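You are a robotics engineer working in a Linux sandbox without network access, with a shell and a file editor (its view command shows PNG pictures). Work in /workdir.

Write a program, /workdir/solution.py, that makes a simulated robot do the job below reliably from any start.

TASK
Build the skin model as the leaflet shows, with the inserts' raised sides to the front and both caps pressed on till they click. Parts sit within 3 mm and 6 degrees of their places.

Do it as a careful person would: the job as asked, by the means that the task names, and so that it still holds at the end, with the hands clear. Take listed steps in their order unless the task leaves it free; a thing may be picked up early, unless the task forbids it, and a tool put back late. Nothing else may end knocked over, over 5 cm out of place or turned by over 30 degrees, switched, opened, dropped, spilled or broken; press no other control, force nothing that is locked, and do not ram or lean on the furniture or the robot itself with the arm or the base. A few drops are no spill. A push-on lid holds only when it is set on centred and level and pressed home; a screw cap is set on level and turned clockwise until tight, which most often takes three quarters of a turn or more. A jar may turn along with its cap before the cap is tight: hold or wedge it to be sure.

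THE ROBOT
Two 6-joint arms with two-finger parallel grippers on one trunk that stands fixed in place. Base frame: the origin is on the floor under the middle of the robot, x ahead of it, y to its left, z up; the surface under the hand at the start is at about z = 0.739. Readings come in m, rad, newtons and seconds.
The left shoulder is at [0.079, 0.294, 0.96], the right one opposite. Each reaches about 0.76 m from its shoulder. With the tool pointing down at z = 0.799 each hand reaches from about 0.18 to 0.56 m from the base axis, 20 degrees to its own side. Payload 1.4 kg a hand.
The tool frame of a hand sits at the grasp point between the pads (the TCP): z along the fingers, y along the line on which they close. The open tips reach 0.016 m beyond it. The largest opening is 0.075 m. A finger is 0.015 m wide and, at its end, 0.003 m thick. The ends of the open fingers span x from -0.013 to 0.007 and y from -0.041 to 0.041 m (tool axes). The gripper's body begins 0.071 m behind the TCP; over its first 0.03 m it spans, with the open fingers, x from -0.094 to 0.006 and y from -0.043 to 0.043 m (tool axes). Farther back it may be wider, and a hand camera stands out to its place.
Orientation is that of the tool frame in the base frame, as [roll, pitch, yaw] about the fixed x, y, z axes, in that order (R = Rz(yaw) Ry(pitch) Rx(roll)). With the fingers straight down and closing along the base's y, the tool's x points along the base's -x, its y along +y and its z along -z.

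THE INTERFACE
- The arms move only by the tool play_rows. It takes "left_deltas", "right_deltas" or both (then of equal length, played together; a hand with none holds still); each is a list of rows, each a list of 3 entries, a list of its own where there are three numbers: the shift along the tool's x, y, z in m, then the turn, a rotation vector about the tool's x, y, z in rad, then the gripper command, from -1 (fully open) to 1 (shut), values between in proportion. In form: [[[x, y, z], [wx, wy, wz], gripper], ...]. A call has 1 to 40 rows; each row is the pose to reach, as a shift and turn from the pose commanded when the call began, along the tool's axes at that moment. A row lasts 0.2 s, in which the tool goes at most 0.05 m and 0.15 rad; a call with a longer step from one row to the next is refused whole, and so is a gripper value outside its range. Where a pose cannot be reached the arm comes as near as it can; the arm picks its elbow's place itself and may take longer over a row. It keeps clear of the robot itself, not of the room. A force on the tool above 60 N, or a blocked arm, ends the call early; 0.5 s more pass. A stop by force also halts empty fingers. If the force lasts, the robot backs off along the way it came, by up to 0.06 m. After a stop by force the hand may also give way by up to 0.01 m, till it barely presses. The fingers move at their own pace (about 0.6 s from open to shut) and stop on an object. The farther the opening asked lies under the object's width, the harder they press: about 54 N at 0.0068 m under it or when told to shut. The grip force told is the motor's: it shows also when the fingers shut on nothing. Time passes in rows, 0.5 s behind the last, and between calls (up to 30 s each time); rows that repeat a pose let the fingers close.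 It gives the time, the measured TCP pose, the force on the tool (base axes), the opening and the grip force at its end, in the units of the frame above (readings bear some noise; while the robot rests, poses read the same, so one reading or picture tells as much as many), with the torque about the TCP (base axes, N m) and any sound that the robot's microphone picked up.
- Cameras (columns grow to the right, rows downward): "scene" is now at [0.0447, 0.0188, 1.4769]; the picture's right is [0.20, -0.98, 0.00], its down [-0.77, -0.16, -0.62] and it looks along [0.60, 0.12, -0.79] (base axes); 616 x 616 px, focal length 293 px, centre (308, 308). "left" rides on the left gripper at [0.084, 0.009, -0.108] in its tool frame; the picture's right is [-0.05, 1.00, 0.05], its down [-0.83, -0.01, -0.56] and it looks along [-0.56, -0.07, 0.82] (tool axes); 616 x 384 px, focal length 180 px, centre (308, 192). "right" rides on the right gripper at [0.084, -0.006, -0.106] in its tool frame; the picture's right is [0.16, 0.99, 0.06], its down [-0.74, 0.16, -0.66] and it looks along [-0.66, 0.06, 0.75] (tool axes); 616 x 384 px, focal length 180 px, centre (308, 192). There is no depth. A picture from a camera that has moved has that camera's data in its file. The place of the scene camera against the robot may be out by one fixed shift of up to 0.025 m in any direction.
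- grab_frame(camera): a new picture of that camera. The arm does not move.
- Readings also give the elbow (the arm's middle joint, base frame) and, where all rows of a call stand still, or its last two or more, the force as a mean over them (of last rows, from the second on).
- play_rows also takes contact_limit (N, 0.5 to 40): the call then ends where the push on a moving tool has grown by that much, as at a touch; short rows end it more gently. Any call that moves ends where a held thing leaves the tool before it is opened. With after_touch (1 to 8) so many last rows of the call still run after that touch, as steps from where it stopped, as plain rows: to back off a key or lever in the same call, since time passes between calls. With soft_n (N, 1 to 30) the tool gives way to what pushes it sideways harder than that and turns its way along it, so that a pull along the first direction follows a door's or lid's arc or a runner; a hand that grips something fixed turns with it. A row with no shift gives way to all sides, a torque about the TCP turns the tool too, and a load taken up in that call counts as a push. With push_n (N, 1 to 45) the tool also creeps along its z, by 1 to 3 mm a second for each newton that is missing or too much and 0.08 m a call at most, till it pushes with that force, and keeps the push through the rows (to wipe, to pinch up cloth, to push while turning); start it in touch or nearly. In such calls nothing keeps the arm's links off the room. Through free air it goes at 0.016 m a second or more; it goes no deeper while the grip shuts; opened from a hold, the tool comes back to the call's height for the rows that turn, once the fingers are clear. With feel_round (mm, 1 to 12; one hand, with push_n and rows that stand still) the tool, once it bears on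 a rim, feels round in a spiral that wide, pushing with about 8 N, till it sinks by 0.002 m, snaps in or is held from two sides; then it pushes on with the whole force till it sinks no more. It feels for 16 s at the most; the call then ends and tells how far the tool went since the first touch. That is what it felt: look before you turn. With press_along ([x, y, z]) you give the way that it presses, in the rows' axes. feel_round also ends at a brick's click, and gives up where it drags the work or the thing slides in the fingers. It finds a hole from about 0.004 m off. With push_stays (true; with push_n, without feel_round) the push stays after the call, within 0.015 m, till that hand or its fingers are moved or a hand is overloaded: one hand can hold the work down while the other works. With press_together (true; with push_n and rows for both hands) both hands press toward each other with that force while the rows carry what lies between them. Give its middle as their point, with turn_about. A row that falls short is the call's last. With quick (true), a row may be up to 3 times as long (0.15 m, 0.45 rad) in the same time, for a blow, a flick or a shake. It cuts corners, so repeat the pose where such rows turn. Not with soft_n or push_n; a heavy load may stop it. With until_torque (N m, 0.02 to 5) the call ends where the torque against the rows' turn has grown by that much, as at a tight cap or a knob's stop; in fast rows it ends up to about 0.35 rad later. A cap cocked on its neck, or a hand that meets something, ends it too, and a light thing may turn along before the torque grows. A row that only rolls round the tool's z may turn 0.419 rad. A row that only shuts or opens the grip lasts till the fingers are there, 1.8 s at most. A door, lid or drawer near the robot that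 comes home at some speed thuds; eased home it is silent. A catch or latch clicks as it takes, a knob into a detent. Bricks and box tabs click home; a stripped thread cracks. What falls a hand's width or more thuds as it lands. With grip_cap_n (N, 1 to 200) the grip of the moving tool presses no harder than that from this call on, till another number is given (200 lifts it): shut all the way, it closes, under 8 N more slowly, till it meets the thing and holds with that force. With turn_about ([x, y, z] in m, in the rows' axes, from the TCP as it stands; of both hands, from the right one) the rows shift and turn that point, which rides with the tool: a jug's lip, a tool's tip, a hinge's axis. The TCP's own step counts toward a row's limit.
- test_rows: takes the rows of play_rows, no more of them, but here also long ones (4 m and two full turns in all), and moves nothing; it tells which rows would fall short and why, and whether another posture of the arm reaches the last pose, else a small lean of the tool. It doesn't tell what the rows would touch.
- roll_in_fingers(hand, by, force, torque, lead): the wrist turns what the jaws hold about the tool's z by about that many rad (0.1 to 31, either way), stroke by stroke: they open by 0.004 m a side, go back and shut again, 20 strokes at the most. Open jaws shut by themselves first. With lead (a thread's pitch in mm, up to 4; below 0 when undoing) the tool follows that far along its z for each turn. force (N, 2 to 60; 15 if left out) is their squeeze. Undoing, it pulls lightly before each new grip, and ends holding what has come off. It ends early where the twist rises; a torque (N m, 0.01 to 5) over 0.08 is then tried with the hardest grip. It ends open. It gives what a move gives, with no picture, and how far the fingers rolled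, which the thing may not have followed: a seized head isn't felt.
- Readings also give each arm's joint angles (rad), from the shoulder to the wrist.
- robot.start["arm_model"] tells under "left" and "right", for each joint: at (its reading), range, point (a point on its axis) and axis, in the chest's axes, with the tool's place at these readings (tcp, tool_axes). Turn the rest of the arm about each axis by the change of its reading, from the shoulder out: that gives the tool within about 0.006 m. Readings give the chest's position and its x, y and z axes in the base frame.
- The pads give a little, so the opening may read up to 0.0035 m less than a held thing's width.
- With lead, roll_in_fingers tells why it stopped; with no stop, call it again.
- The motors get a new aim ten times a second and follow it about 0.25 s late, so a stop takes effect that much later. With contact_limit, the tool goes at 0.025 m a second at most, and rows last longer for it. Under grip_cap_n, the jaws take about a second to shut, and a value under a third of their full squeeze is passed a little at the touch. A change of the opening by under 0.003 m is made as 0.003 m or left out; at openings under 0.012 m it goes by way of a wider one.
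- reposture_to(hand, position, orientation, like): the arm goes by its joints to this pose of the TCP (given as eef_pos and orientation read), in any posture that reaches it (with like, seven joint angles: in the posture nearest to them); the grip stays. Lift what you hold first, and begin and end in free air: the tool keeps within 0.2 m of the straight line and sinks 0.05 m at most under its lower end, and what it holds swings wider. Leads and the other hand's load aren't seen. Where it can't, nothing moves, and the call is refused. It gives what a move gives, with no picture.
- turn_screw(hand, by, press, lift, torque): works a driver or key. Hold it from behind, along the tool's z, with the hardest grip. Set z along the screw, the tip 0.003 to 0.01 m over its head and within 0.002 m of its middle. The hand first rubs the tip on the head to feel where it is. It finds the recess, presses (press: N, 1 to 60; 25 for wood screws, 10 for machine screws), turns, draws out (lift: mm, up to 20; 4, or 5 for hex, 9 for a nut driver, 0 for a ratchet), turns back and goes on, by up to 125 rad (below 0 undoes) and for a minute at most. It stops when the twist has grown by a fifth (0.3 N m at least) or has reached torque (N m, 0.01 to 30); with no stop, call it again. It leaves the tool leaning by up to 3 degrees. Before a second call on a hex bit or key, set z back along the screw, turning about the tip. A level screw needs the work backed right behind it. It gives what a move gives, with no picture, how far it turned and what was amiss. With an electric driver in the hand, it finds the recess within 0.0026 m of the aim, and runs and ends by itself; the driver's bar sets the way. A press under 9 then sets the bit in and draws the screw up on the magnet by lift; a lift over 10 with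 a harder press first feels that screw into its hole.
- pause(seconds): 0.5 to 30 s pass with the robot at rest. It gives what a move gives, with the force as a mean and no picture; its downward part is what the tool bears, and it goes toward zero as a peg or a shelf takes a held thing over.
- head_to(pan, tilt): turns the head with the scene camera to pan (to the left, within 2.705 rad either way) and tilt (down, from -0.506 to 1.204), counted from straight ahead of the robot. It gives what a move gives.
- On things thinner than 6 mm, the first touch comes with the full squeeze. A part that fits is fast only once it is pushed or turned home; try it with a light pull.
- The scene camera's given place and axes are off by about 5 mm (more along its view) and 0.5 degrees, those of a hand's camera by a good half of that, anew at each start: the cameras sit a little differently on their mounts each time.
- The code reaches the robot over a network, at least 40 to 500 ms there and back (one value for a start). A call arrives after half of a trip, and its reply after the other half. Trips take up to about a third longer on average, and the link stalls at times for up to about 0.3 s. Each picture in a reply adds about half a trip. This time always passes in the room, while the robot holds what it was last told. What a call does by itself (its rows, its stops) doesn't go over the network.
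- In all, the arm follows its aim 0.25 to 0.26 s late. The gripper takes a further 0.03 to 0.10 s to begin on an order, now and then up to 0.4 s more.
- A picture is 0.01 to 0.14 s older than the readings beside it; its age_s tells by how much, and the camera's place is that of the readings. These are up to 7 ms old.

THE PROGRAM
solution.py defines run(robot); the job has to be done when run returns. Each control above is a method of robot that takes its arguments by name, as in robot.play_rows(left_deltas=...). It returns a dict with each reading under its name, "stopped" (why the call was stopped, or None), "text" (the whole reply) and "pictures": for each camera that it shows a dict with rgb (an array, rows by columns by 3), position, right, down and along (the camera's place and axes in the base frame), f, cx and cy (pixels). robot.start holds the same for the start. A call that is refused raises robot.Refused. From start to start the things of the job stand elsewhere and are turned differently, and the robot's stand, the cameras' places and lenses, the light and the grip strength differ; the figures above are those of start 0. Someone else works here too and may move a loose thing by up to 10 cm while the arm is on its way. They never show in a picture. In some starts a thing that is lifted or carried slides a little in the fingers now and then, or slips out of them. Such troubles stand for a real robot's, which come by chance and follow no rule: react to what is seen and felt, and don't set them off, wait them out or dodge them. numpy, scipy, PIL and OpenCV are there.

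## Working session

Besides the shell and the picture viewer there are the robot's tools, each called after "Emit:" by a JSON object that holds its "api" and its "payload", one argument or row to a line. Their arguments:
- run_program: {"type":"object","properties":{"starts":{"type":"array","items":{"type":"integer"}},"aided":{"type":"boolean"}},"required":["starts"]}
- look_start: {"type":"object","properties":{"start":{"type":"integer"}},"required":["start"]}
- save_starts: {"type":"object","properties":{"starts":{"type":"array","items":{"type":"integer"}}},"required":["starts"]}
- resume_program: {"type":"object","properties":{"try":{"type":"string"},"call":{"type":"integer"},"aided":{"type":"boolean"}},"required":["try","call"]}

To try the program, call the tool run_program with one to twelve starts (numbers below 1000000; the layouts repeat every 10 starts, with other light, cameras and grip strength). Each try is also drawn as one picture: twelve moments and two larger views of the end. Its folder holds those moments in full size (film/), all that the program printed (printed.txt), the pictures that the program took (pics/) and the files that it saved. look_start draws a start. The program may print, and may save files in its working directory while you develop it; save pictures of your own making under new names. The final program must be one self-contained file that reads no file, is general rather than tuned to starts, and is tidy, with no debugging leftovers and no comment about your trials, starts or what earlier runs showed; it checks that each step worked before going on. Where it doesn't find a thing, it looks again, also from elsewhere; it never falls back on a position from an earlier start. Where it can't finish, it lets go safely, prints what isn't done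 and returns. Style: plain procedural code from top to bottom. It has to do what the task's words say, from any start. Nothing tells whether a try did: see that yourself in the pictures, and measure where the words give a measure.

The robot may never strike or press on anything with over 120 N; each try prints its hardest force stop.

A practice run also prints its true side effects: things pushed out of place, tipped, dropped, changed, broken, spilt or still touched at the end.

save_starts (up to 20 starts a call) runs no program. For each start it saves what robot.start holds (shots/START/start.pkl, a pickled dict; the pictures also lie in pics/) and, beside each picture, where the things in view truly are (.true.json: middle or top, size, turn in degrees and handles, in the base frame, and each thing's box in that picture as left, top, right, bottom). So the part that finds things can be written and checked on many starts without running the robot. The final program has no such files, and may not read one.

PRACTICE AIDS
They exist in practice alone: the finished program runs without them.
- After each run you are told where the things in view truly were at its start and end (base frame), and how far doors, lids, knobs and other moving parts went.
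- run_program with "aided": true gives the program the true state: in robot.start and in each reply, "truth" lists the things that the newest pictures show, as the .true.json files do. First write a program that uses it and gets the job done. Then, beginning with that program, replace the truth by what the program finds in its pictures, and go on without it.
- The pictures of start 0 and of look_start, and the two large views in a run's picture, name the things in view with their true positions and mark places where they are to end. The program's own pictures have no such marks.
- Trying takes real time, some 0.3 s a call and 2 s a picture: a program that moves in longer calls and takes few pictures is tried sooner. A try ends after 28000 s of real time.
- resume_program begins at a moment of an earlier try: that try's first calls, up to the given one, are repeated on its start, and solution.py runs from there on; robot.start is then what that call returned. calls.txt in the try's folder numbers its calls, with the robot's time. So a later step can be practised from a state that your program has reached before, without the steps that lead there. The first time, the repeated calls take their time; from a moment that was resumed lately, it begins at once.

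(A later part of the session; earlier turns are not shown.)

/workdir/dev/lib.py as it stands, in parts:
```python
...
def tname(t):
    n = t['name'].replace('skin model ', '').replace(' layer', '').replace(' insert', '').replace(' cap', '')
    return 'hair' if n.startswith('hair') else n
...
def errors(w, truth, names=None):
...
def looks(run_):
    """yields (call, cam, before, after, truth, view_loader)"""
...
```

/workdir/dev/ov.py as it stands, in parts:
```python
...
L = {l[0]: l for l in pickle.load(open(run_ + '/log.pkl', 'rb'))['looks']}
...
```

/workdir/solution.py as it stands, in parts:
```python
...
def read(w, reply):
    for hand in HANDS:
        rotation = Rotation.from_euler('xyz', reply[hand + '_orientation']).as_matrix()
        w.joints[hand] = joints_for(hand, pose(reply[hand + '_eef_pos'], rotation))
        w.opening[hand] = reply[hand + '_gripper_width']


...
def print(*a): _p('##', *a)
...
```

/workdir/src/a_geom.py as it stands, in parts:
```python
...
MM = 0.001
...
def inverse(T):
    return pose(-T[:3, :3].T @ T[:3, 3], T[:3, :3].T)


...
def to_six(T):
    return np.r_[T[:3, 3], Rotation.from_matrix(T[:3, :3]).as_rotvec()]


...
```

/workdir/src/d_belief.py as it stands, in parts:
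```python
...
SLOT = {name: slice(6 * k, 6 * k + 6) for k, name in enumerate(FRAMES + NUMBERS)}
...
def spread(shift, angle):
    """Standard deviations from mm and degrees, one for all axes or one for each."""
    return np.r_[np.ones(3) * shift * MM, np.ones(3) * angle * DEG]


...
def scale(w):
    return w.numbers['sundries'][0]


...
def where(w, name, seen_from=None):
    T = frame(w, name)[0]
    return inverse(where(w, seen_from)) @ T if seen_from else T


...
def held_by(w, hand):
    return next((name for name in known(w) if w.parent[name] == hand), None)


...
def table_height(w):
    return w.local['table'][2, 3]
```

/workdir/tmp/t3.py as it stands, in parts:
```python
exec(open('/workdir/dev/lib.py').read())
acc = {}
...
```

```bash
cd /workdir && cat > tmp/fd.py <<'E'
import ast, sys, difflib
def fs(p):
    s=open(p).read(); s=s.split('# ---- dev only')[0]; t=ast.parse(s); L=s.split('\n')
    return {(n.name if hasattr(n,'name') else ast.unparse(n.targets[0]) if hasattr(n,'targets') else str(i)): L[n.lineno-1:n.end_lineno] for i,n in enumerate(t.body)}
a,b=fs(sys.argv[1]),fs(sys.argv[2])
for k in sys.argv[3:]:
    if a.get(k)!=b.get(k): print('\n'.join(l for l in difflib.unified_diff(a.get(k,[]),b.get(k,[]),k,k,n=0,lineterm='') if not l.startswith(('@@','+++'))))
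print([k for k in b if a.get(k)!=b[k]])
E
./py tmp/fd.py runs/016_start9/solution.py solution.py watch track match unsettle inspect line_up enter screens visible_marks outline search measure holds make_shape sound worth likeness make_view look pick shake; ./py dev/ov.py runs/021_start31 t/a.png 8 150:'nerve ending',32 154:'nerve ending',32 158:'nerve ending',32 r158:'nerve ending',32 208:'nerve ending',32 157:'nerve ending',32
```

```text
--- watch
-    x = -side * 0.195 + (0.45 * SEAT[name][0] * MM + side * 0.015 if small(name) else 0)
-    goal = T @ pointing((x, 0.015, 0.105), np.pi / 2 - side * 15 * DEG, 25 * DEG)
+    if small(name):
+        away = 0.18 - 0.45 * side * SEAT[name][0] * MM
+    else:
+        away = max(0.195, 0.12 + (-side * apply(inverse(w.local[name]), gripper_points(0))[:, 0]).max())
+    goal = T @ pointing((-side * (away + w.elbow_room), 0.015, 0.105), np.pi / 2 - side * 15 * DEG, 25 * DEG)
--- make_shape
-                           corners=whole * MM, middle=np.array([0, 0, height / 2]) * MM,
+                           corners=np.array(hull if name in CAPS else whole) * MM, middle=height / 2 * UP * MM,
['STAGES', 'RING', 'GLAND', 'PATTERN', 'make_shape', 'BODY', 'new_world', 'FLIPS', 'guesses', 'pattern', 'judge', 'with_bore', 'find', 'STIFFNESS', 'take_over_arms', 'play', 'press', 'TRAY_BORDER', 'seek', 'locate', 'free_room', 'survey', 'workable', 'put', 'bring_stand', 'any_holds', 'better_turns', 'plan_rearrangement', 'fetch', 'watch', 'fit_in', 'push_home', 'step', 'build', 'run']
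```

View /workdir/t/a.png

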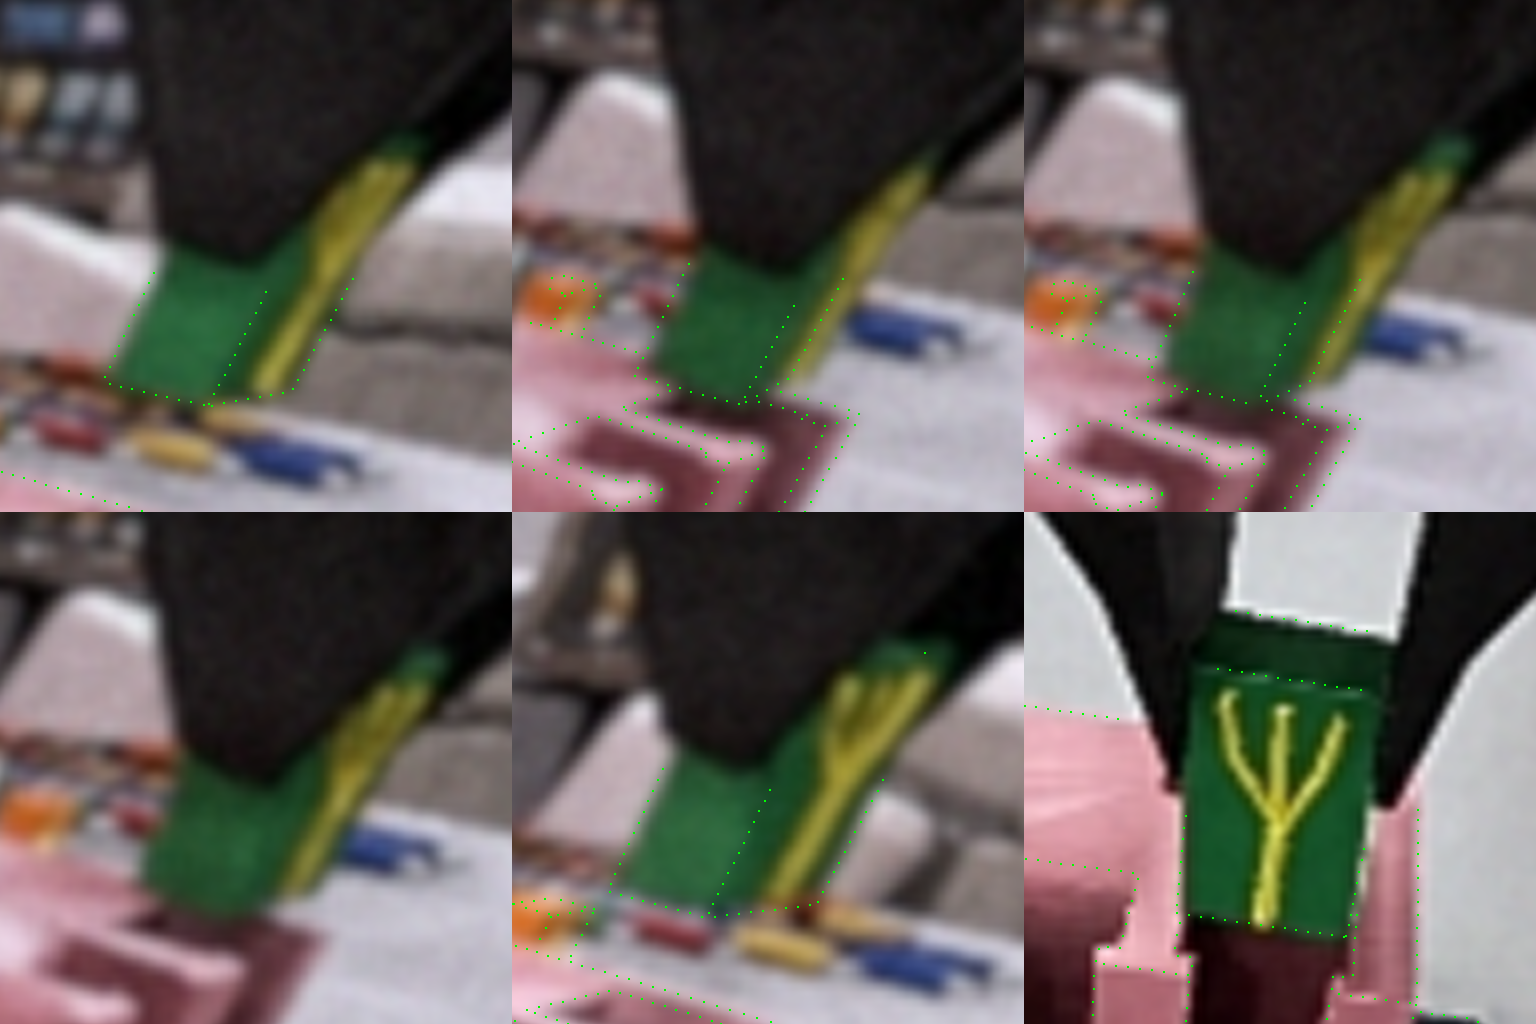

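```bash
cd /workdir && cat > dev/held.py <<'E'
# held.py run a b : belief error of the held part relative to the stand after each look
exec(open('/workdir/dev/lib.py').read())
run, a, b = sys.argv[1], int(sys.argv[2]), int(sys.argv[3])
for n, cam, bef, aft, truth, load in looks(run):
    if a <= n <= b:
        h = held_by(aft, 'left') or held_by(aft, 'right')
        if not h: continue
        e = errors(aft, truth, [h, 'stand', 'dermis']); t = {tname(t): t for t in truth}
        T = inverse(where(aft, 'stand')) @ where(aft, h)
        print(n, cam[0], h[:5], 'in hand', (to_six(inverse(bef.local[h]) @ aft.local[h]) / spread(1, 1)).round(1), 'err', {k[:4]: v.round(1) for k, v in e.items() if k == h or k == 'stand'}.values().__repr__()[12:].replace('array', ''))
E
for s in 31 32 37 38 35; do grep -E "STEP|##" runs/021_start$s/trace.txt | awk '{printf "%s %s %s | ", $1,$4,$5}'; echo; done; ./py dev/held.py runs/021_start37 140 175;  ./py dev/held.py runs/021_start35 30 75
```

```text
7 muscle t | 75 fat t | 98 dermis t | 136 nerve ending | 204 again: the | 219 sweat gland | 282 again: the | 331 again: the | 365 oil gland | 389 right hair | 456 again: the | 505 again: the | 535 left hair | 559 epidermis t | 594 mole t | 620 pimple t | 649 skin model | 
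8 muscle t | 70 fat t | 97 dermis t | 161 nerve ending | 198 sweat gland | 226 oil gland | 254 right hair | 344 left hair | 372 epidermis t | 396 mole t | 443 pimple t | 505 skin model | 
8 muscle t | 53 fat t | 76 dermis t | 90 again: the | 104 nerve ending | 133 sweat gland | 192 again: the | 249 again: the | 279 oil gland | 303 right hair | 327 left hair | 351 epidermis t | 374 mole t | 422 pimple t | 471 skin model | 
7 muscle t | 57 fat t | 89 dermis t | 121 nerve ending | 163 sweat gland | 230 again: the | 299 again: the | 329 oil gland | 353 right hair | 383 left hair | 417 epidermis t | 449 mole t | 479 pimple t | 521 skin model | 
8 muscle t | 97 again: the | 154 again: the | 235 again: the | 288 again: the | 377 again: the | 398 again: the | 398 muscle t | 406 again: the | 408 again: the | 410 again: the | 412 again: the | 414 again: the | 416 again: the | 417 fitted: muscle, | 
145 r sweat in hand [ 0.  -0.6 -0.2 -0.7  0.3  0.1] err [([-4.9,  0.5, -0.8, -0.8,  0.3]), ([-5.4,  0.4, -1.6,  0.1,  0.5])])
146 l sweat in hand [-0.1  0.8 -0.4  0.6  0.2  1.6] err [([-4.1,  0.4, -1.3,  0.9, -0. ]), ([-5.3,  0.3, -1.6,  0.1,  0.5])])
149 r sweat in hand [-0.1 -0.3  0.  -0.6  0.2  0. ] err [([-4.6, -0.3, -1.3,  1. ,  0.3]), ([-5.3,  0.4, -1.7,  0.1,  0.5])])
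150 l sweat in hand [-0.1  0.3  0.3  0.   0.4  2.6] err [([-4.3, -0.3, -1. ,  3.6,  0.3]), ([-5.3,  0.4, -1.7,  0.1,  0.5])])
157 r sweat in hand [-0.3 -0.8 -0.2 -0.8  0.8 -0.2] err [([-4.8,  0.6, -2. ,  3. ,  0.5]), ([-5.3,  0.6, -1.7,  0.1,  0.5])])
158 l sweat in hand [-0.1  0.4 -0.2 -0.1  0.4  0.4] err [([-4.2,  0.4, -2.2,  3.3,  0.9]), ([-5.3,  0.5, -1.7,  0. ,  0.5])])
161 r sweat in hand [ 0.  -0.2 -0.  -0.1 -0.  -0.1] err [([-3.8,  0.2, -1.8,  3.6, -1.5]), ([-5.2,  0.5, -1.7,  0. ,  0.5])])
162 l sweat in hand [-0.1  0.2 -0.   0.1  0.3  0.3] err [([-3.6,  0.2, -1.8,  4. , -1.3]), ([-5.3,  0.5, -1.7,  0. ,  0.5])])
169 r sweat in hand [ 0.   0.2  0.   0.6 -0.2 -0.1] err [([-4.2,  0.9, -1.7,  3.6, -2.7]), ([-5.4,  0.4, -1.7, -0. ,  0.5])])
170 l sweat in hand [-0.  -0.   0.1  0.1  0.1  0.3] err [([-4.2,  0.8, -1.5,  3.9, -2.6]), ([-5.3,  0.4, -1.7, -0. ,  0.5])])
173 r sweat in hand [ 0.  -0.1 -0.  -0.  -0.  -0.1] err [([-4.1,  1. , -1.4,  3.9, -1.2]), ([-5.3,  0.5, -1.7, -0. ,  0.5])])
174 l sweat in hand [-0.   0.   0.1  0.1  0.1  0.2] err [([-4.1,  1. , -1.3,  4.1, -1.2]), ([-5.3,  0.5, -1.7, -0. ,  0.5])])
42 l muscl in hand [ 0.1  0.1  0.  -0.1 -0.1  0.1] err [([ -0.5, -10.6,   0.5,  -1.4,  -0.7]), ([ -0.6, -13.8,   1.6,  -1.3,   0.3])])
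43 r muscl in hand [-3.   0.1 -1.  -0.3  1.3  1. ] err [([ 1. , -8. , -2.5, -0.6,  0.4]), ([  0.2, -14.5,  -0.3,  -2.1,   0.2])])
46 l muscl in hand [ 2.8 -0.1  1.1  0.1 -1.2 -0.9] err [([-0.2, -9.5, -2.2, -1.6,  0.2]), ([  0. , -14.4,  -0.5,  -2. ,   0.3])])
47 r muscl in hand [-2.1  0.1 -1.1  0.   0.4 -0.2] err [([ 0.1, -6.9, -3.4, -1.8, -0.2]), ([ -3.7, -21.8,   0. ,  -1.5,   0.2])])
50 l muscl in hand [ 2.1 -0.1  1.1  0.1 -0.4  0.1] err [([-1.7, -8.4, -2.2, -1.1, -0.6]), ([ -2.7, -22.8,  -0.6,  -1.4,   0.3])])
51 r muscl in hand [-0.4  0.1 -2.4  0.2  0.   0.1] err [([-1.5, -7.9, -4.8, -0.9, -0.6]), ([ -4. , -22.5,  -0.5,  -1.4,   0.2])])
58 l muscl in hand [ 0.4 -0.   2.4  0.   0.1 -0.2] err [([-2.1, -8.8, -1.7, -1.4, -0.9]), ([ -3.5, -23.4,  -0.9,  -1.3,   0.3])])
59 r muscl in hand [-0.3  0.1 -2.4  0.3 -0.1 -0.1] err [([-1.8, -8.3, -4.4, -1.5, -0.8]), ([ -4.5, -23. ,  -0.8,  -1.2,   0.3])])
62 l muscl in hand [ 0.3 -0.   2.4 -0.1  0.1  0.1] err [([-2.4, -8.5, -2.1, -1.3, -0.9]), ([ -4. , -23. ,  -1. ,  -1.3,   0.3])])
63 r muscl in hand [-0.3  0.1 -2.4  0.3 -0.4 -0.2] err [([-2.2, -8.1, -4.6, -1.4, -0.5]), ([ -5.1, -23. ,  -0.9,  -1.2,   0.3])])
70 l muscl in hand [ 0.3 -0.1  2.4 -0.2  0.4  0.2] err [([-2.7, -8.3, -2.3, -0.9, -0.4]), ([ -4.2, -23.7,  -1.1,  -1.3,   0.3])])
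71 r muscl in hand [-0.2  0.1 -2.9  0.2 -0.1  0.1] err [([-2. , -8. , -5.5, -0.6, -0.4]), ([ -4.7, -22.6,  -1. ,  -1.2,   0.4])])
74 l muscl in hand [ 0.3 -0.1  2.8 -0.2  0.1 -0.1] err [([-2. , -7.8, -2.7, -1.2, -0.6]), ([ -4.8, -22.1,  -0.9,  -1.2,   0.3])])
75 r muscl in hand [ 0.1 -0.  -0.1  0.  -0.1 -0. ] err [([-1.9, -7.9, -3.6, -1.1, -0.7]), ([ -4.8, -22.3,  -0.6,  -1.2,   0.3])])
```

```bash
cd /workdir && awk '$1<=52' runs/021_start35/trace.txt | grep -E "look|find|pick|put|locate" | cut -c1-170; ./py dev/ov.py runs/021_start35 t/a.png 1.3 34 42 43 47
```

```text
   4   look s
   4   find stand True [489.  57. 751.] -114 0 ([0.482, 0.072, 0.813], -114.0, 0)
   4   find muscle True [502. 375. 751.] -99 0 ([0.494, 0.387, 0.761], -99.0, 0)
   4   find fat True [579. 360. 757.] -101 0 ([0.572, 0.372, 0.767], -101.0, 0)
   4   find dermis True [656. 347. 763.] -100 0 ([0.651, 0.358, 0.773], -100.0, 0)
   4   find epidermis True [ 588. -223.  751.] -100 0 ([0.581, -0.212, 0.759], -100.0, 0)
   4   find mole True [ 515. -185.  749.] 180 0 ([0.506, -0.174, 0.76], -99.0, 0)
   4   find pimple True [ 505. -237.  751.] -178 0 ([0.498, -0.226, 0.76], -99.0, 0)
   4   find nerve ending True [ 429. -225.  763.] -109 0 ([0.423, -0.215, 0.771], -101.0, 0)
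   4   find sweat gland True [ 438. -173.  763.] -107 0 ([0.432, -0.162, 0.771], -102.0, 0)
   4   find oil gland True [ 422. -276.  762.] -106 0 ([0.415, -0.266, 0.771], -102.0, 0)
   4   find right hair True [ 497. -289.  761.] -101 0 ([0.514, -0.122, 0.793], -95.0, 0) ([0.49, -0.278, 0.793], -100.0, 0)
   4   find left hair True [ 521. -133.  761.] -98 1 ([0.514, -0.122, 0.793], -95.0, 0) ([0.49, -0.278, 0.793], -100.0, 0)
   6  look l fat+ derm+ stan+(0.49 0.97 1.9 x3 n281)
   8  look r epid+ stan+(0.68 0.98 2.4 x3 n319)
   8  locate stand
  10   look l stan+ musc+ fat+ epid+(0.89 0.98 2.0 x3 n175) derm+
  10  pick stand left
  13   look l stan+ derm+
  19  put left stand
  21   look l stan+ musc+
  26  locate stand
  29   look r stan+(0.68 0.90 2.5 x3 n421) epid+
  29  locate muscle
  32   look l musc+ fat+ derm+
  32  pick muscle left
  35   look l musc+ fat+ derm+(0.71 0.89 1.1 x3 n849)
  42    look l musc+ stan+
  43    look r musc+(0.81 0.76 2.1 x3 n337) stan+(0.59 0.91 1.5 x3 n461) epid+
  46    look l musc+ stan+
  47    look r musc+(0.89 0.85 2.8 x2 n329) stan+(0.65 0.90 2.1 x3 n449) epid+
  50    look l musc+ stan+
  51    look r musc+(0.91 0.81 2.6 x2 n352) stan+(0.70 0.94 1.5 x2 n448) epid+Traceback (most recent call last):
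  File "/workdir/dev/ov.py", line 3, in <module>
    run_, out, z = sys.argv[1], sys.argv[2], int(sys.argv[3])
                                             ~~~^^^^^^^^^^^^^
ValueError: invalid literal for int() with base 10: '1.3'
```

```bash
cd /workdir && cat dev/ov.py; ./py dev/ov.py runs/021_start35 t/a.png 2 29:108,0,508,300 42:108,0,508,300 b43:216,0,616,300 43:216,0,616,300 47:216,0,616,300 51:216,0,616,300 && echo ok
```

```text
# usage: ov.py run out zoom call[:crop] ... ; draws belief (after) over pictures. crop = part name or x0,y0,x1,y1 ; prefix b for before, r raw
exec(open('/workdir/dev/lib.py').read())
run_, out, z = sys.argv[1], sys.argv[2], int(sys.argv[3])
L = {l[0]: l for l in pickle.load(open(run_ + '/log.pkl', 'rb'))['looks']}
def load_view(run_, n, cam):
    first = min(L)
    fs = sorted(glob.glob(f'{run_}/pics/*_{cam}.png'), key=lambda f: int(os.path.basename(f).split('_')[0]))
    fs = [f for f in fs if int(os.path.basename(f).split('_')[0]) > 0]
    k = [m for m in sorted(L) if L[m][1] == cam].index(n)
    f = fs[len(fs) - len([m for m in L if L[m][1] == cam]) + k]
    p = json.load(open(f[:-4] + '.json')); p['rgb'] = cv2.imread(f)[..., ::-1]
    return make_view(cam + ' camera', p)
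if __name__ == '__main__':
    ims = []
    for a in sys.argv[4:]:
        a, _, crop = a.partition(':'); mode = a[0] if a[0] in 'br' else ''; n = int(a.lstrip('br'))
        _, cam, before, after, truth = L[n]
        w = SimpleNamespace(**pickle.loads(before if mode == 'b' else after)); v = load_view(run_, n, cam)
        im = draw(w, v, z, ['fingers'] if mode == 'r' and cam != 'scene' else None)
        if crop:
            if crop[0].isdigit(): x0, y0, x1, y1 = [int(c) * z for c in crop.split(',')]
            else:
                name, _, r = crop.partition(','); r = int(r or 50) * z
                u = project(v, apply(where(w, name, v.camera), SHAPE[name].middle))
                u = (u if cam == 'scene' else v.size - 1 - u) * z
                x0, y0 = np.maximum(u - r, 0).astype(int); x1, y1 = x0 + 2 * r, y0 + 2 * r
            im = im[y0:y1, x0:x1]
        ims.append(im)
    h, wd = max(i.shape[0] for i in ims), max(i.shape[1] for i in ims); cols = max(1, min(len(ims), 1700 // wd))
    W = np.zeros((h * -(-len(ims) // cols), wd * cols, 3), np.uint8)
    for k, i in enumerate(ims): W[k // cols * h:k // cols * h + i.shape[0], k % cols * wd:k % cols * wd + i.shape[1]] = i
    cv2.imwrite(out, W)
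ok
```

View /workdir/t/a.png

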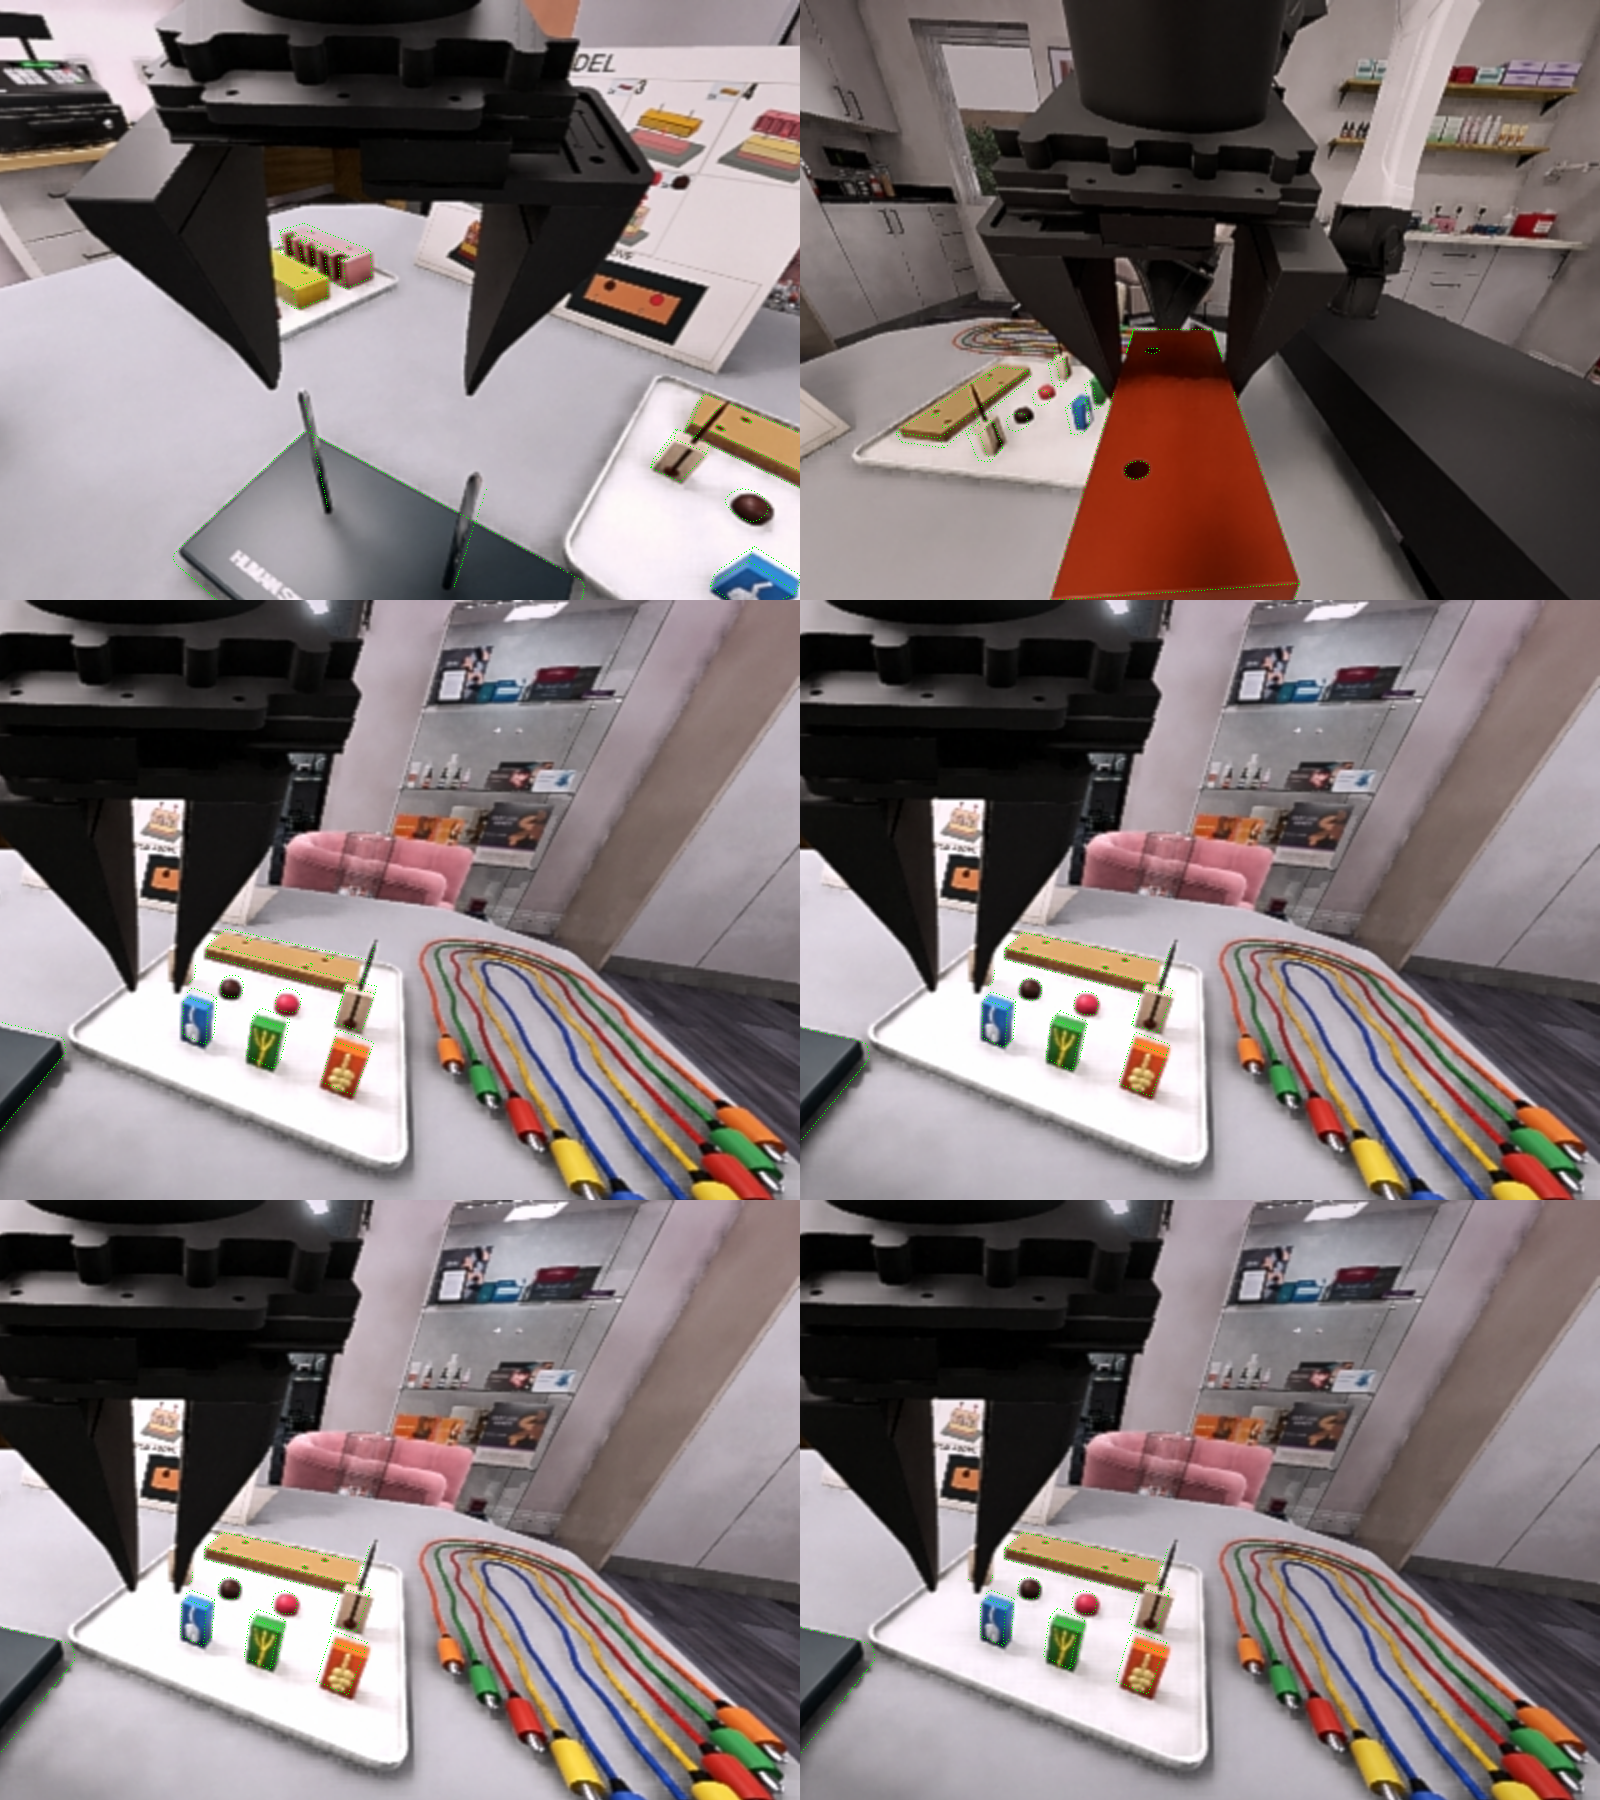

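```bash
cd /workdir && ./py dev/ov.py runs/021_start35 t/a.png 3 29:170,164,450,384 43:0,110,280,384 47:0,110,280,384 8:stand,110 && echo ok
```

```text
ok
```

View /workdir/t/a.png

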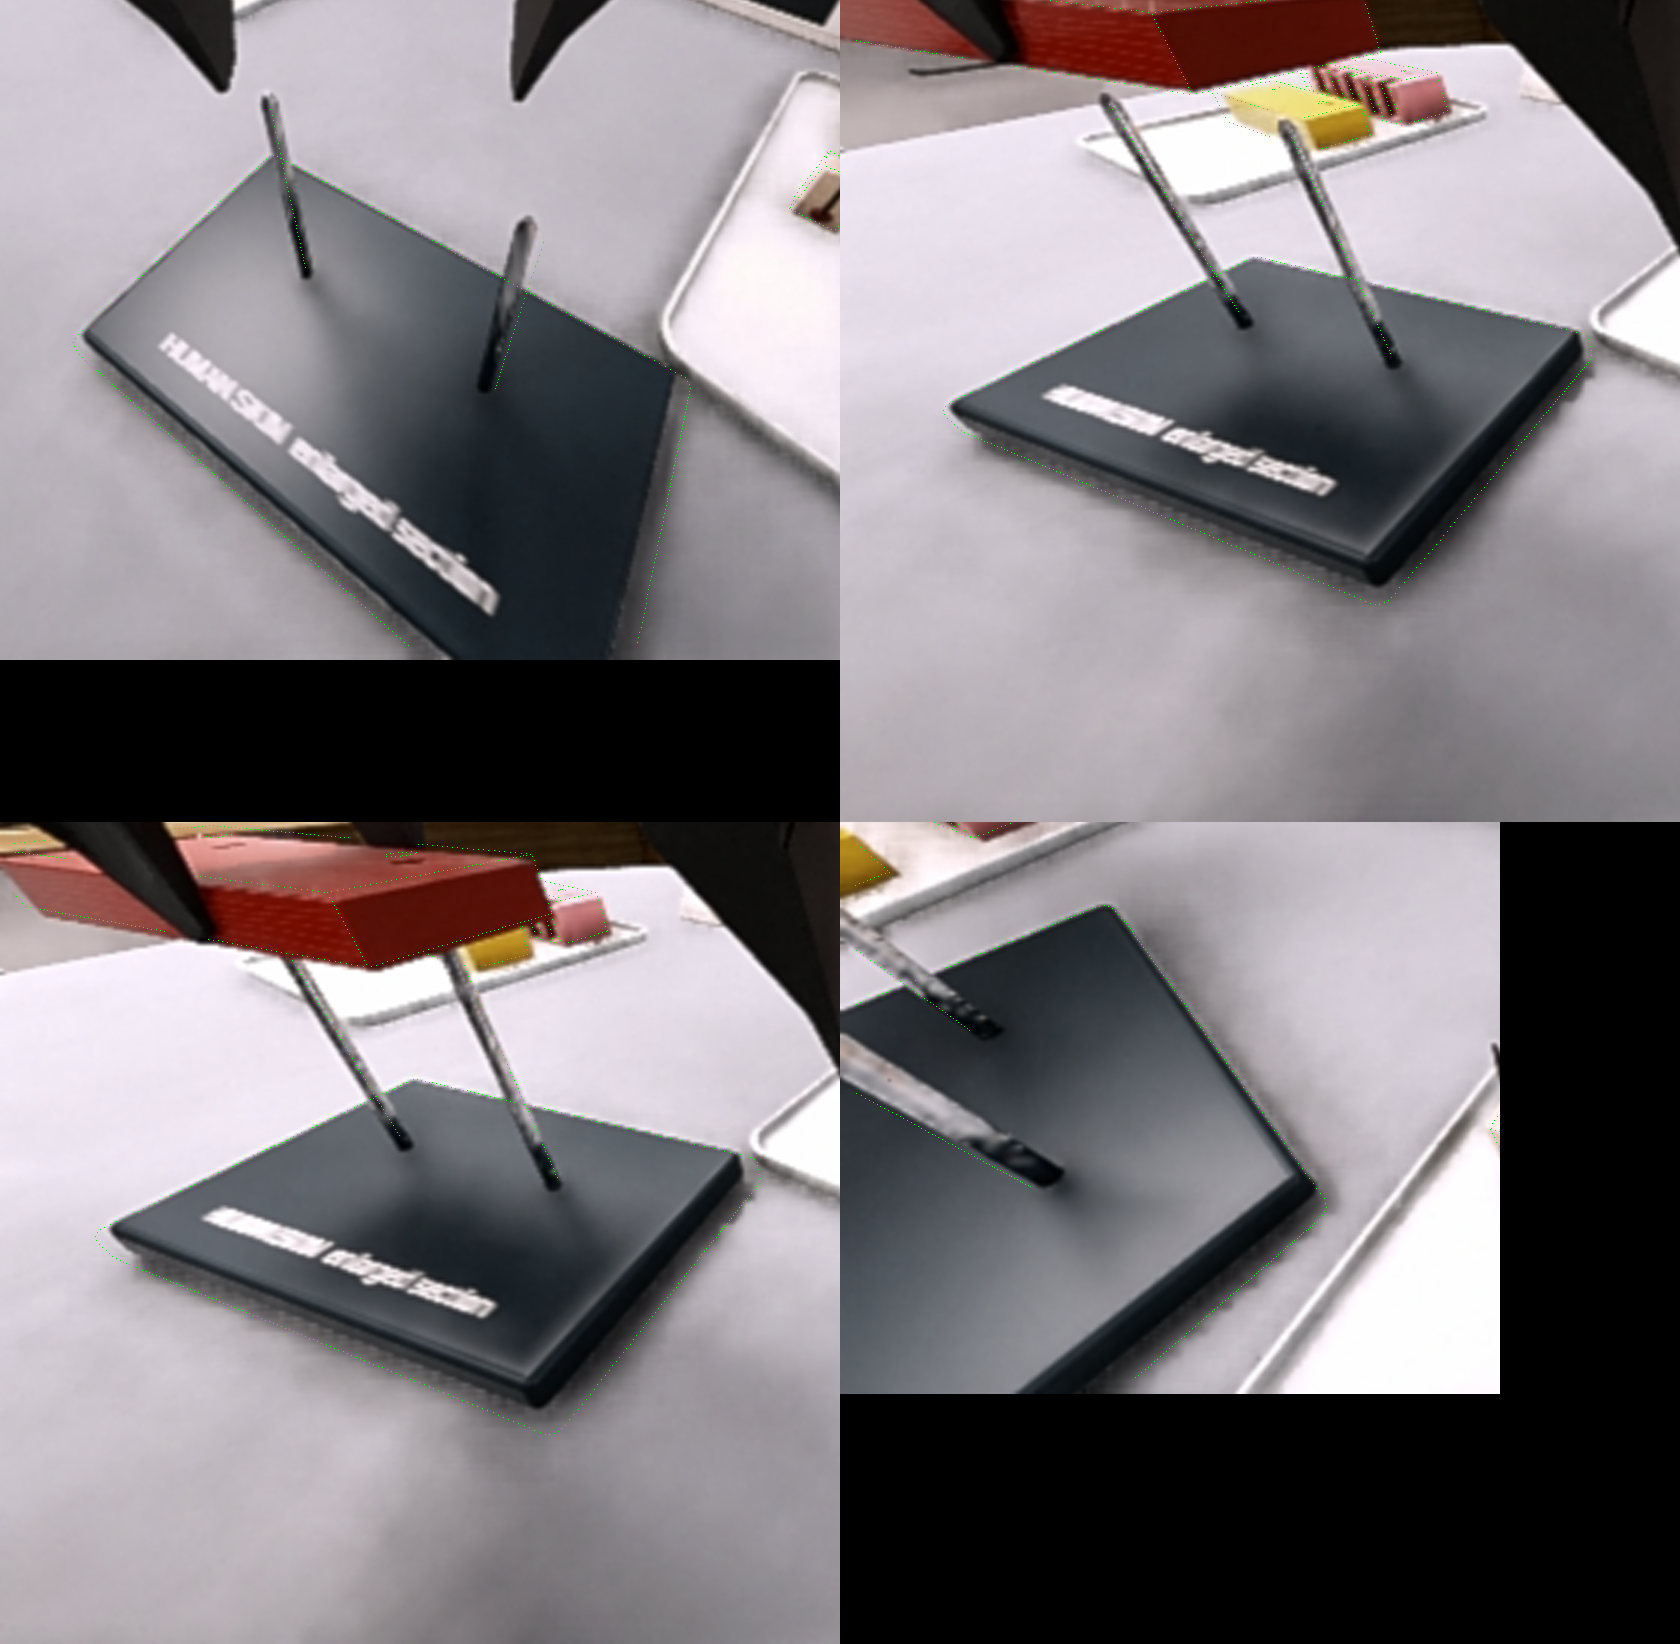

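```bash
cd /workdir && cat > tmp/sc.py <<'E'
exec(open('/workdir/dev/lib.py').read())
for run in sys.argv[1:]:
    out=[]
    for k,(n, cam, bef, aft, truth, load) in enumerate(looks(run)):
        if k==0: print(run, [(tname(t)[:4], t['size']) for t in truth if tname(t) in ('stand','muscle','epidermis')])
        if k<12 or k%40==0: out.append(f'{n}{cam[0]}:{scale(aft):.3f}')
    print('  ',*out, aft.numbers['sundries'])
E
./py tmp/sc.py runs/021_start35 runs/021_start37 runs/021_start38 runs/021_start31 runs/016_start15
```

```text
runs/021_start35 [('stan', [0.216, 0.118, 0.13]), ('musc', [0.157, 0.051, 0.018]), ('epid', [0.157, 0.051, 0.014])]
   4s:0.960 6l:0.976 8r:0.976 10l:0.977 13l:0.979 21l:0.979 29r:0.980 32l:0.980 35l:0.979 42l:0.979 43r:0.978 46l:0.978 128r:0.976 249l:0.975 359r:0.974 [0.97 0.26 0.1  0.14 0.   0.  ]
runs/021_start37 [('stan', [0.213, 0.116, 0.128]), ('musc', [0.155, 0.05, 0.017]), ('epid', [0.155, 0.05, 0.014])]
   4s:0.960 6l:0.962 8r:0.958 10l:0.965 13l:0.967 21l:0.965 29l:0.965 31l:0.967 34l:0.967 41l:0.967 42r:0.968 45l:0.968 121r:0.968 235l:0.967 347l:0.968 [0.97 0.17 0.29 0.27 0.   0.  ]
runs/021_start38 [('stan', [0.205, 0.112, 0.124]), ('musc', [0.149, 0.048, 0.017]), ('epid', [0.149, 0.048, 0.013])]
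   3s:0.960 5l:0.943 7r:0.942 9l:0.936 12s:0.935 14l:0.935 17l:0.933 24l:0.933 32r:0.932 35l:0.932 38l:0.931 45l:0.930 124r:0.931 237l:0.930 349l:0.930 457r:0.929 [0.93 0.14 0.17 0.52 0.   0.  ]
runs/021_start31 [('stan', [0.208, 0.114, 0.125]), ('musc', [0.151, 0.049, 0.017]), ('epid', [0.151, 0.049, 0.013])]
   3s:0.960 5l:0.956 7r:0.958 9r:0.974 12r:0.974 20r:0.966 28r:0.966 30r:0.963 32r:0.962 35r:0.959 42r:0.959 50r:0.960 131l:0.949 247r:0.948 368r:0.948 483l:0.948 600r:0.948 [0.95 0.16 0.55 0.11 0.   0.  ]
runs/016_start15 [('stan', [0.216, 0.118, 0.13]), ('musc', [0.157, 0.051, 0.018]), ('epid', [0.157, 0.051, 0.014])]
   4s:0.960 6l:0.978 8r:0.980 11l:0.974 14l:0.976 21l:0.977 29l:0.977 31l:0.975 34l:0.973 42l:0.973 43r:0.973 46l:0.973 132l:0.974 [0.98 0.22 0.17 0.22 0.   0.  ]
```

```bash
cd /workdir && cat > tmp/sc.py <<'E'
exec(open('/workdir/dev/lib.py').read())
for run in sys.argv[1:]:
    for k,(n, cam, bef, aft, truth, load) in enumerate(looks(run)):
        if cam!='scene' and (k<12 or k%40==0):
            s=SLOT[cam+' joints']
            print(n,cam[0], (aft.numbers[cam+' joints']*1000).round(), (np.sqrt(np.diag(aft.cov)[s])*1000).round(), (aft.local[cam+' camera'][:3,3]/MM).round(1), (to_six(aft.local[cam])/spread(1,1)).round(1), 'table',round(table_height(aft),4), {k[:3]:v[:3].round() for k,v in errors(aft,truth,['stand','epidermis','muscle']).items()})
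E
./py tmp/sc.py runs/021_start35 | sed 's/array//g'; ./py dev/ov.py runs/021_start35 t/a.png 2 b8:0,90,616,384 8:0,90,616,384 6:0,90,616,384
```

```text
6 l [ -5.   8.  -1. -35. -44.  31.] [16. 14. 20. 17. 12. 16.] [  82.7    1.9 -111.9] [ 0.2  0.   0.1  0.  -0.1  0. ] table 0.7474 {'sta': ([  8., -16.,  -0.]), 'epi': ([  9., -11.,  -2.]), 'mus': ([  9., -13.,  -3.])}
8 r [-10.   9.  -3.  -9. -39.  -8.] [13. 13. 19. 17. 11. 21.] [  80.1  -11.9 -106.7] [-0.2  0.   0.1  0.   0.  -0. ] table 0.7482 {'sta': ([  4., -23.,   1.]), 'epi': ([  5., -13.,  -2.]), 'mus': ([  9., -15.,  -2.])}
10 l [-15.   6.   3. -32. -47.  42.] [ 7. 12. 19. 15.  7.  9.] [  82.7    2.  -111.9] [-0.2 -0.1  0.5 -0.1  0.   0.1] table 0.7463 {'sta': ([  3., -14.,  -2.]), 'epi': ([ -2., -17.,  -2.]), 'mus': ([  9., -14.,  -3.])}
13 l [-16.   8.  -2. -31. -44.  43.] [ 7. 11. 14. 12.  6.  8.] [  82.6    1.9 -112. ] [-0.2  0.3 -0.2 -0.3  0.1  0. ] table 0.7461 {'sta': ([  3., -14.,  -2.]), 'epi': ([ -2., -18.,  -2.]), 'mus': ([ 10., -14.,  -3.])}
21 l [-15.   7.   1. -31. -45.  44.] [ 7.  9. 12. 11.  5.  7.] [  82.5    1.9 -112. ] [ 0.3 -0.1  0.1 -0.1  0.2 -0. ] table 0.7457 {'sta': ([  1., -10.,  -1.]), 'epi': ([ -2., -18.,  -3.]), 'mus': ([  9., -13.,  -4.])}
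29 r [  9.  -2.  16.  -8. -56.  22.] [ 6. 10. 17. 14.  7.  9.] [  80.1  -11.8 -106.6] [ 1.5 -1.9  2.6  0.1 -0.1  0.4] table 0.7472 {'sta': ([ -1., -14.,   3.]), 'epi': ([ -5., -18.,  -2.]), 'mus': ([  9., -13.,  -2.])}
32 l [-15.   1.   6. -28. -47.  45.] [ 5.  7.  9. 10.  5.  6.] [  82.6    1.9 -111.9] [-0.2 -0.3  0.2  0.1 -0.3 -0.3] table 0.7472 {'sta': ([ -2., -14.,   3.]), 'epi': ([ -5., -18.,  -2.]), 'mus': ([  9., -13.,  -2.])}
35 l [-16.  -2.   6. -31. -50.  48.] [5. 7. 9. 9. 3. 5.] [  82.3    1.3 -112.4] [ 0.5  1.7 -0.2 -0.4  0.2  0. ] table 0.7488 {'sta': ([ -2., -14.,   4.]), 'epi': ([ -5., -18.,  -0.]), 'mus': ([  8., -14.,  -1.])}
42 l [-17.   3.   2. -32. -50.  49.] [5. 7. 9. 9. 3. 5.] [  82.3    1.2 -112.4] [-0.9  0.1 -0.9 -0.2  0.   0.1] table 0.7473 {'sta': ([ -1., -14.,   2.]), 'epi': ([ -5., -19.,  -2.]), 'mus': ([ -0., -11.,   0.])}
43 r [  9.   2.  17. -13. -56.  23.] [ 5.  8. 13. 11.  6.  8.] [  80.1  -11.8 -106.6] [ 0.5  0.1 -3.1 -0.  -0.4  0.4] table 0.7455 {'sta': ([  0., -15.,  -0.]), 'epi': ([ -4., -16.,  -3.]), 'mus': ([ 1., -8., -2.])}
46 l [-14.   4.   7. -37. -49.  49.] [4. 6. 8. 9. 3. 5.] [  82.3    1.2 -112.4] [-0.6  0.4 -0.6 -0.1  0.1  0.2] table 0.7455 {'sta': ([  0., -14.,  -0.]), 'epi': ([ -4., -17.,  -4.]), 'mus': ([-0., -9., -2.])}
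128 r [ 14.   1.  16.  -9. -59.  24.] [ 5.  8. 12. 11.  6.  8.] [  80.1  -11.8 -106.6] [ 3.2 -1.6 -3.1  0.2 -0.7 -0. ] table 0.7461 {'sta': ([ -6., -23.,  -1.]), 'epi': ([ -5., -17.,  -2.]), 'mus': ([-2., -8., -5.])}
249 l [-12.  -1.  10. -28. -51.  42.] [4. 6. 8. 8. 2. 4.] [  82.     1.6 -112.5] [-0.4 -0.3 -0.7  0.1  0.  -0. ] table 0.7474 {'sta': ([ -5., -21.,   0.]), 'epi': ([ -6., -16.,  -0.]), 'mus': ([-3., -7., -1.])}
359 r [ 19.  -1.  12.  -3. -62.  25.] [ 5.  7. 12. 10.  6.  8.] [  80.1  -11.8 -106.7] [ 2.9 -0.2 -5.2  0.4 -0.4  0.1] table 0.7482 {'sta': ([ -6., -22.,   1.]), 'epi': ([ -6., -15.,   1.]), 'mus': ([-3., -6., -3.])}
```

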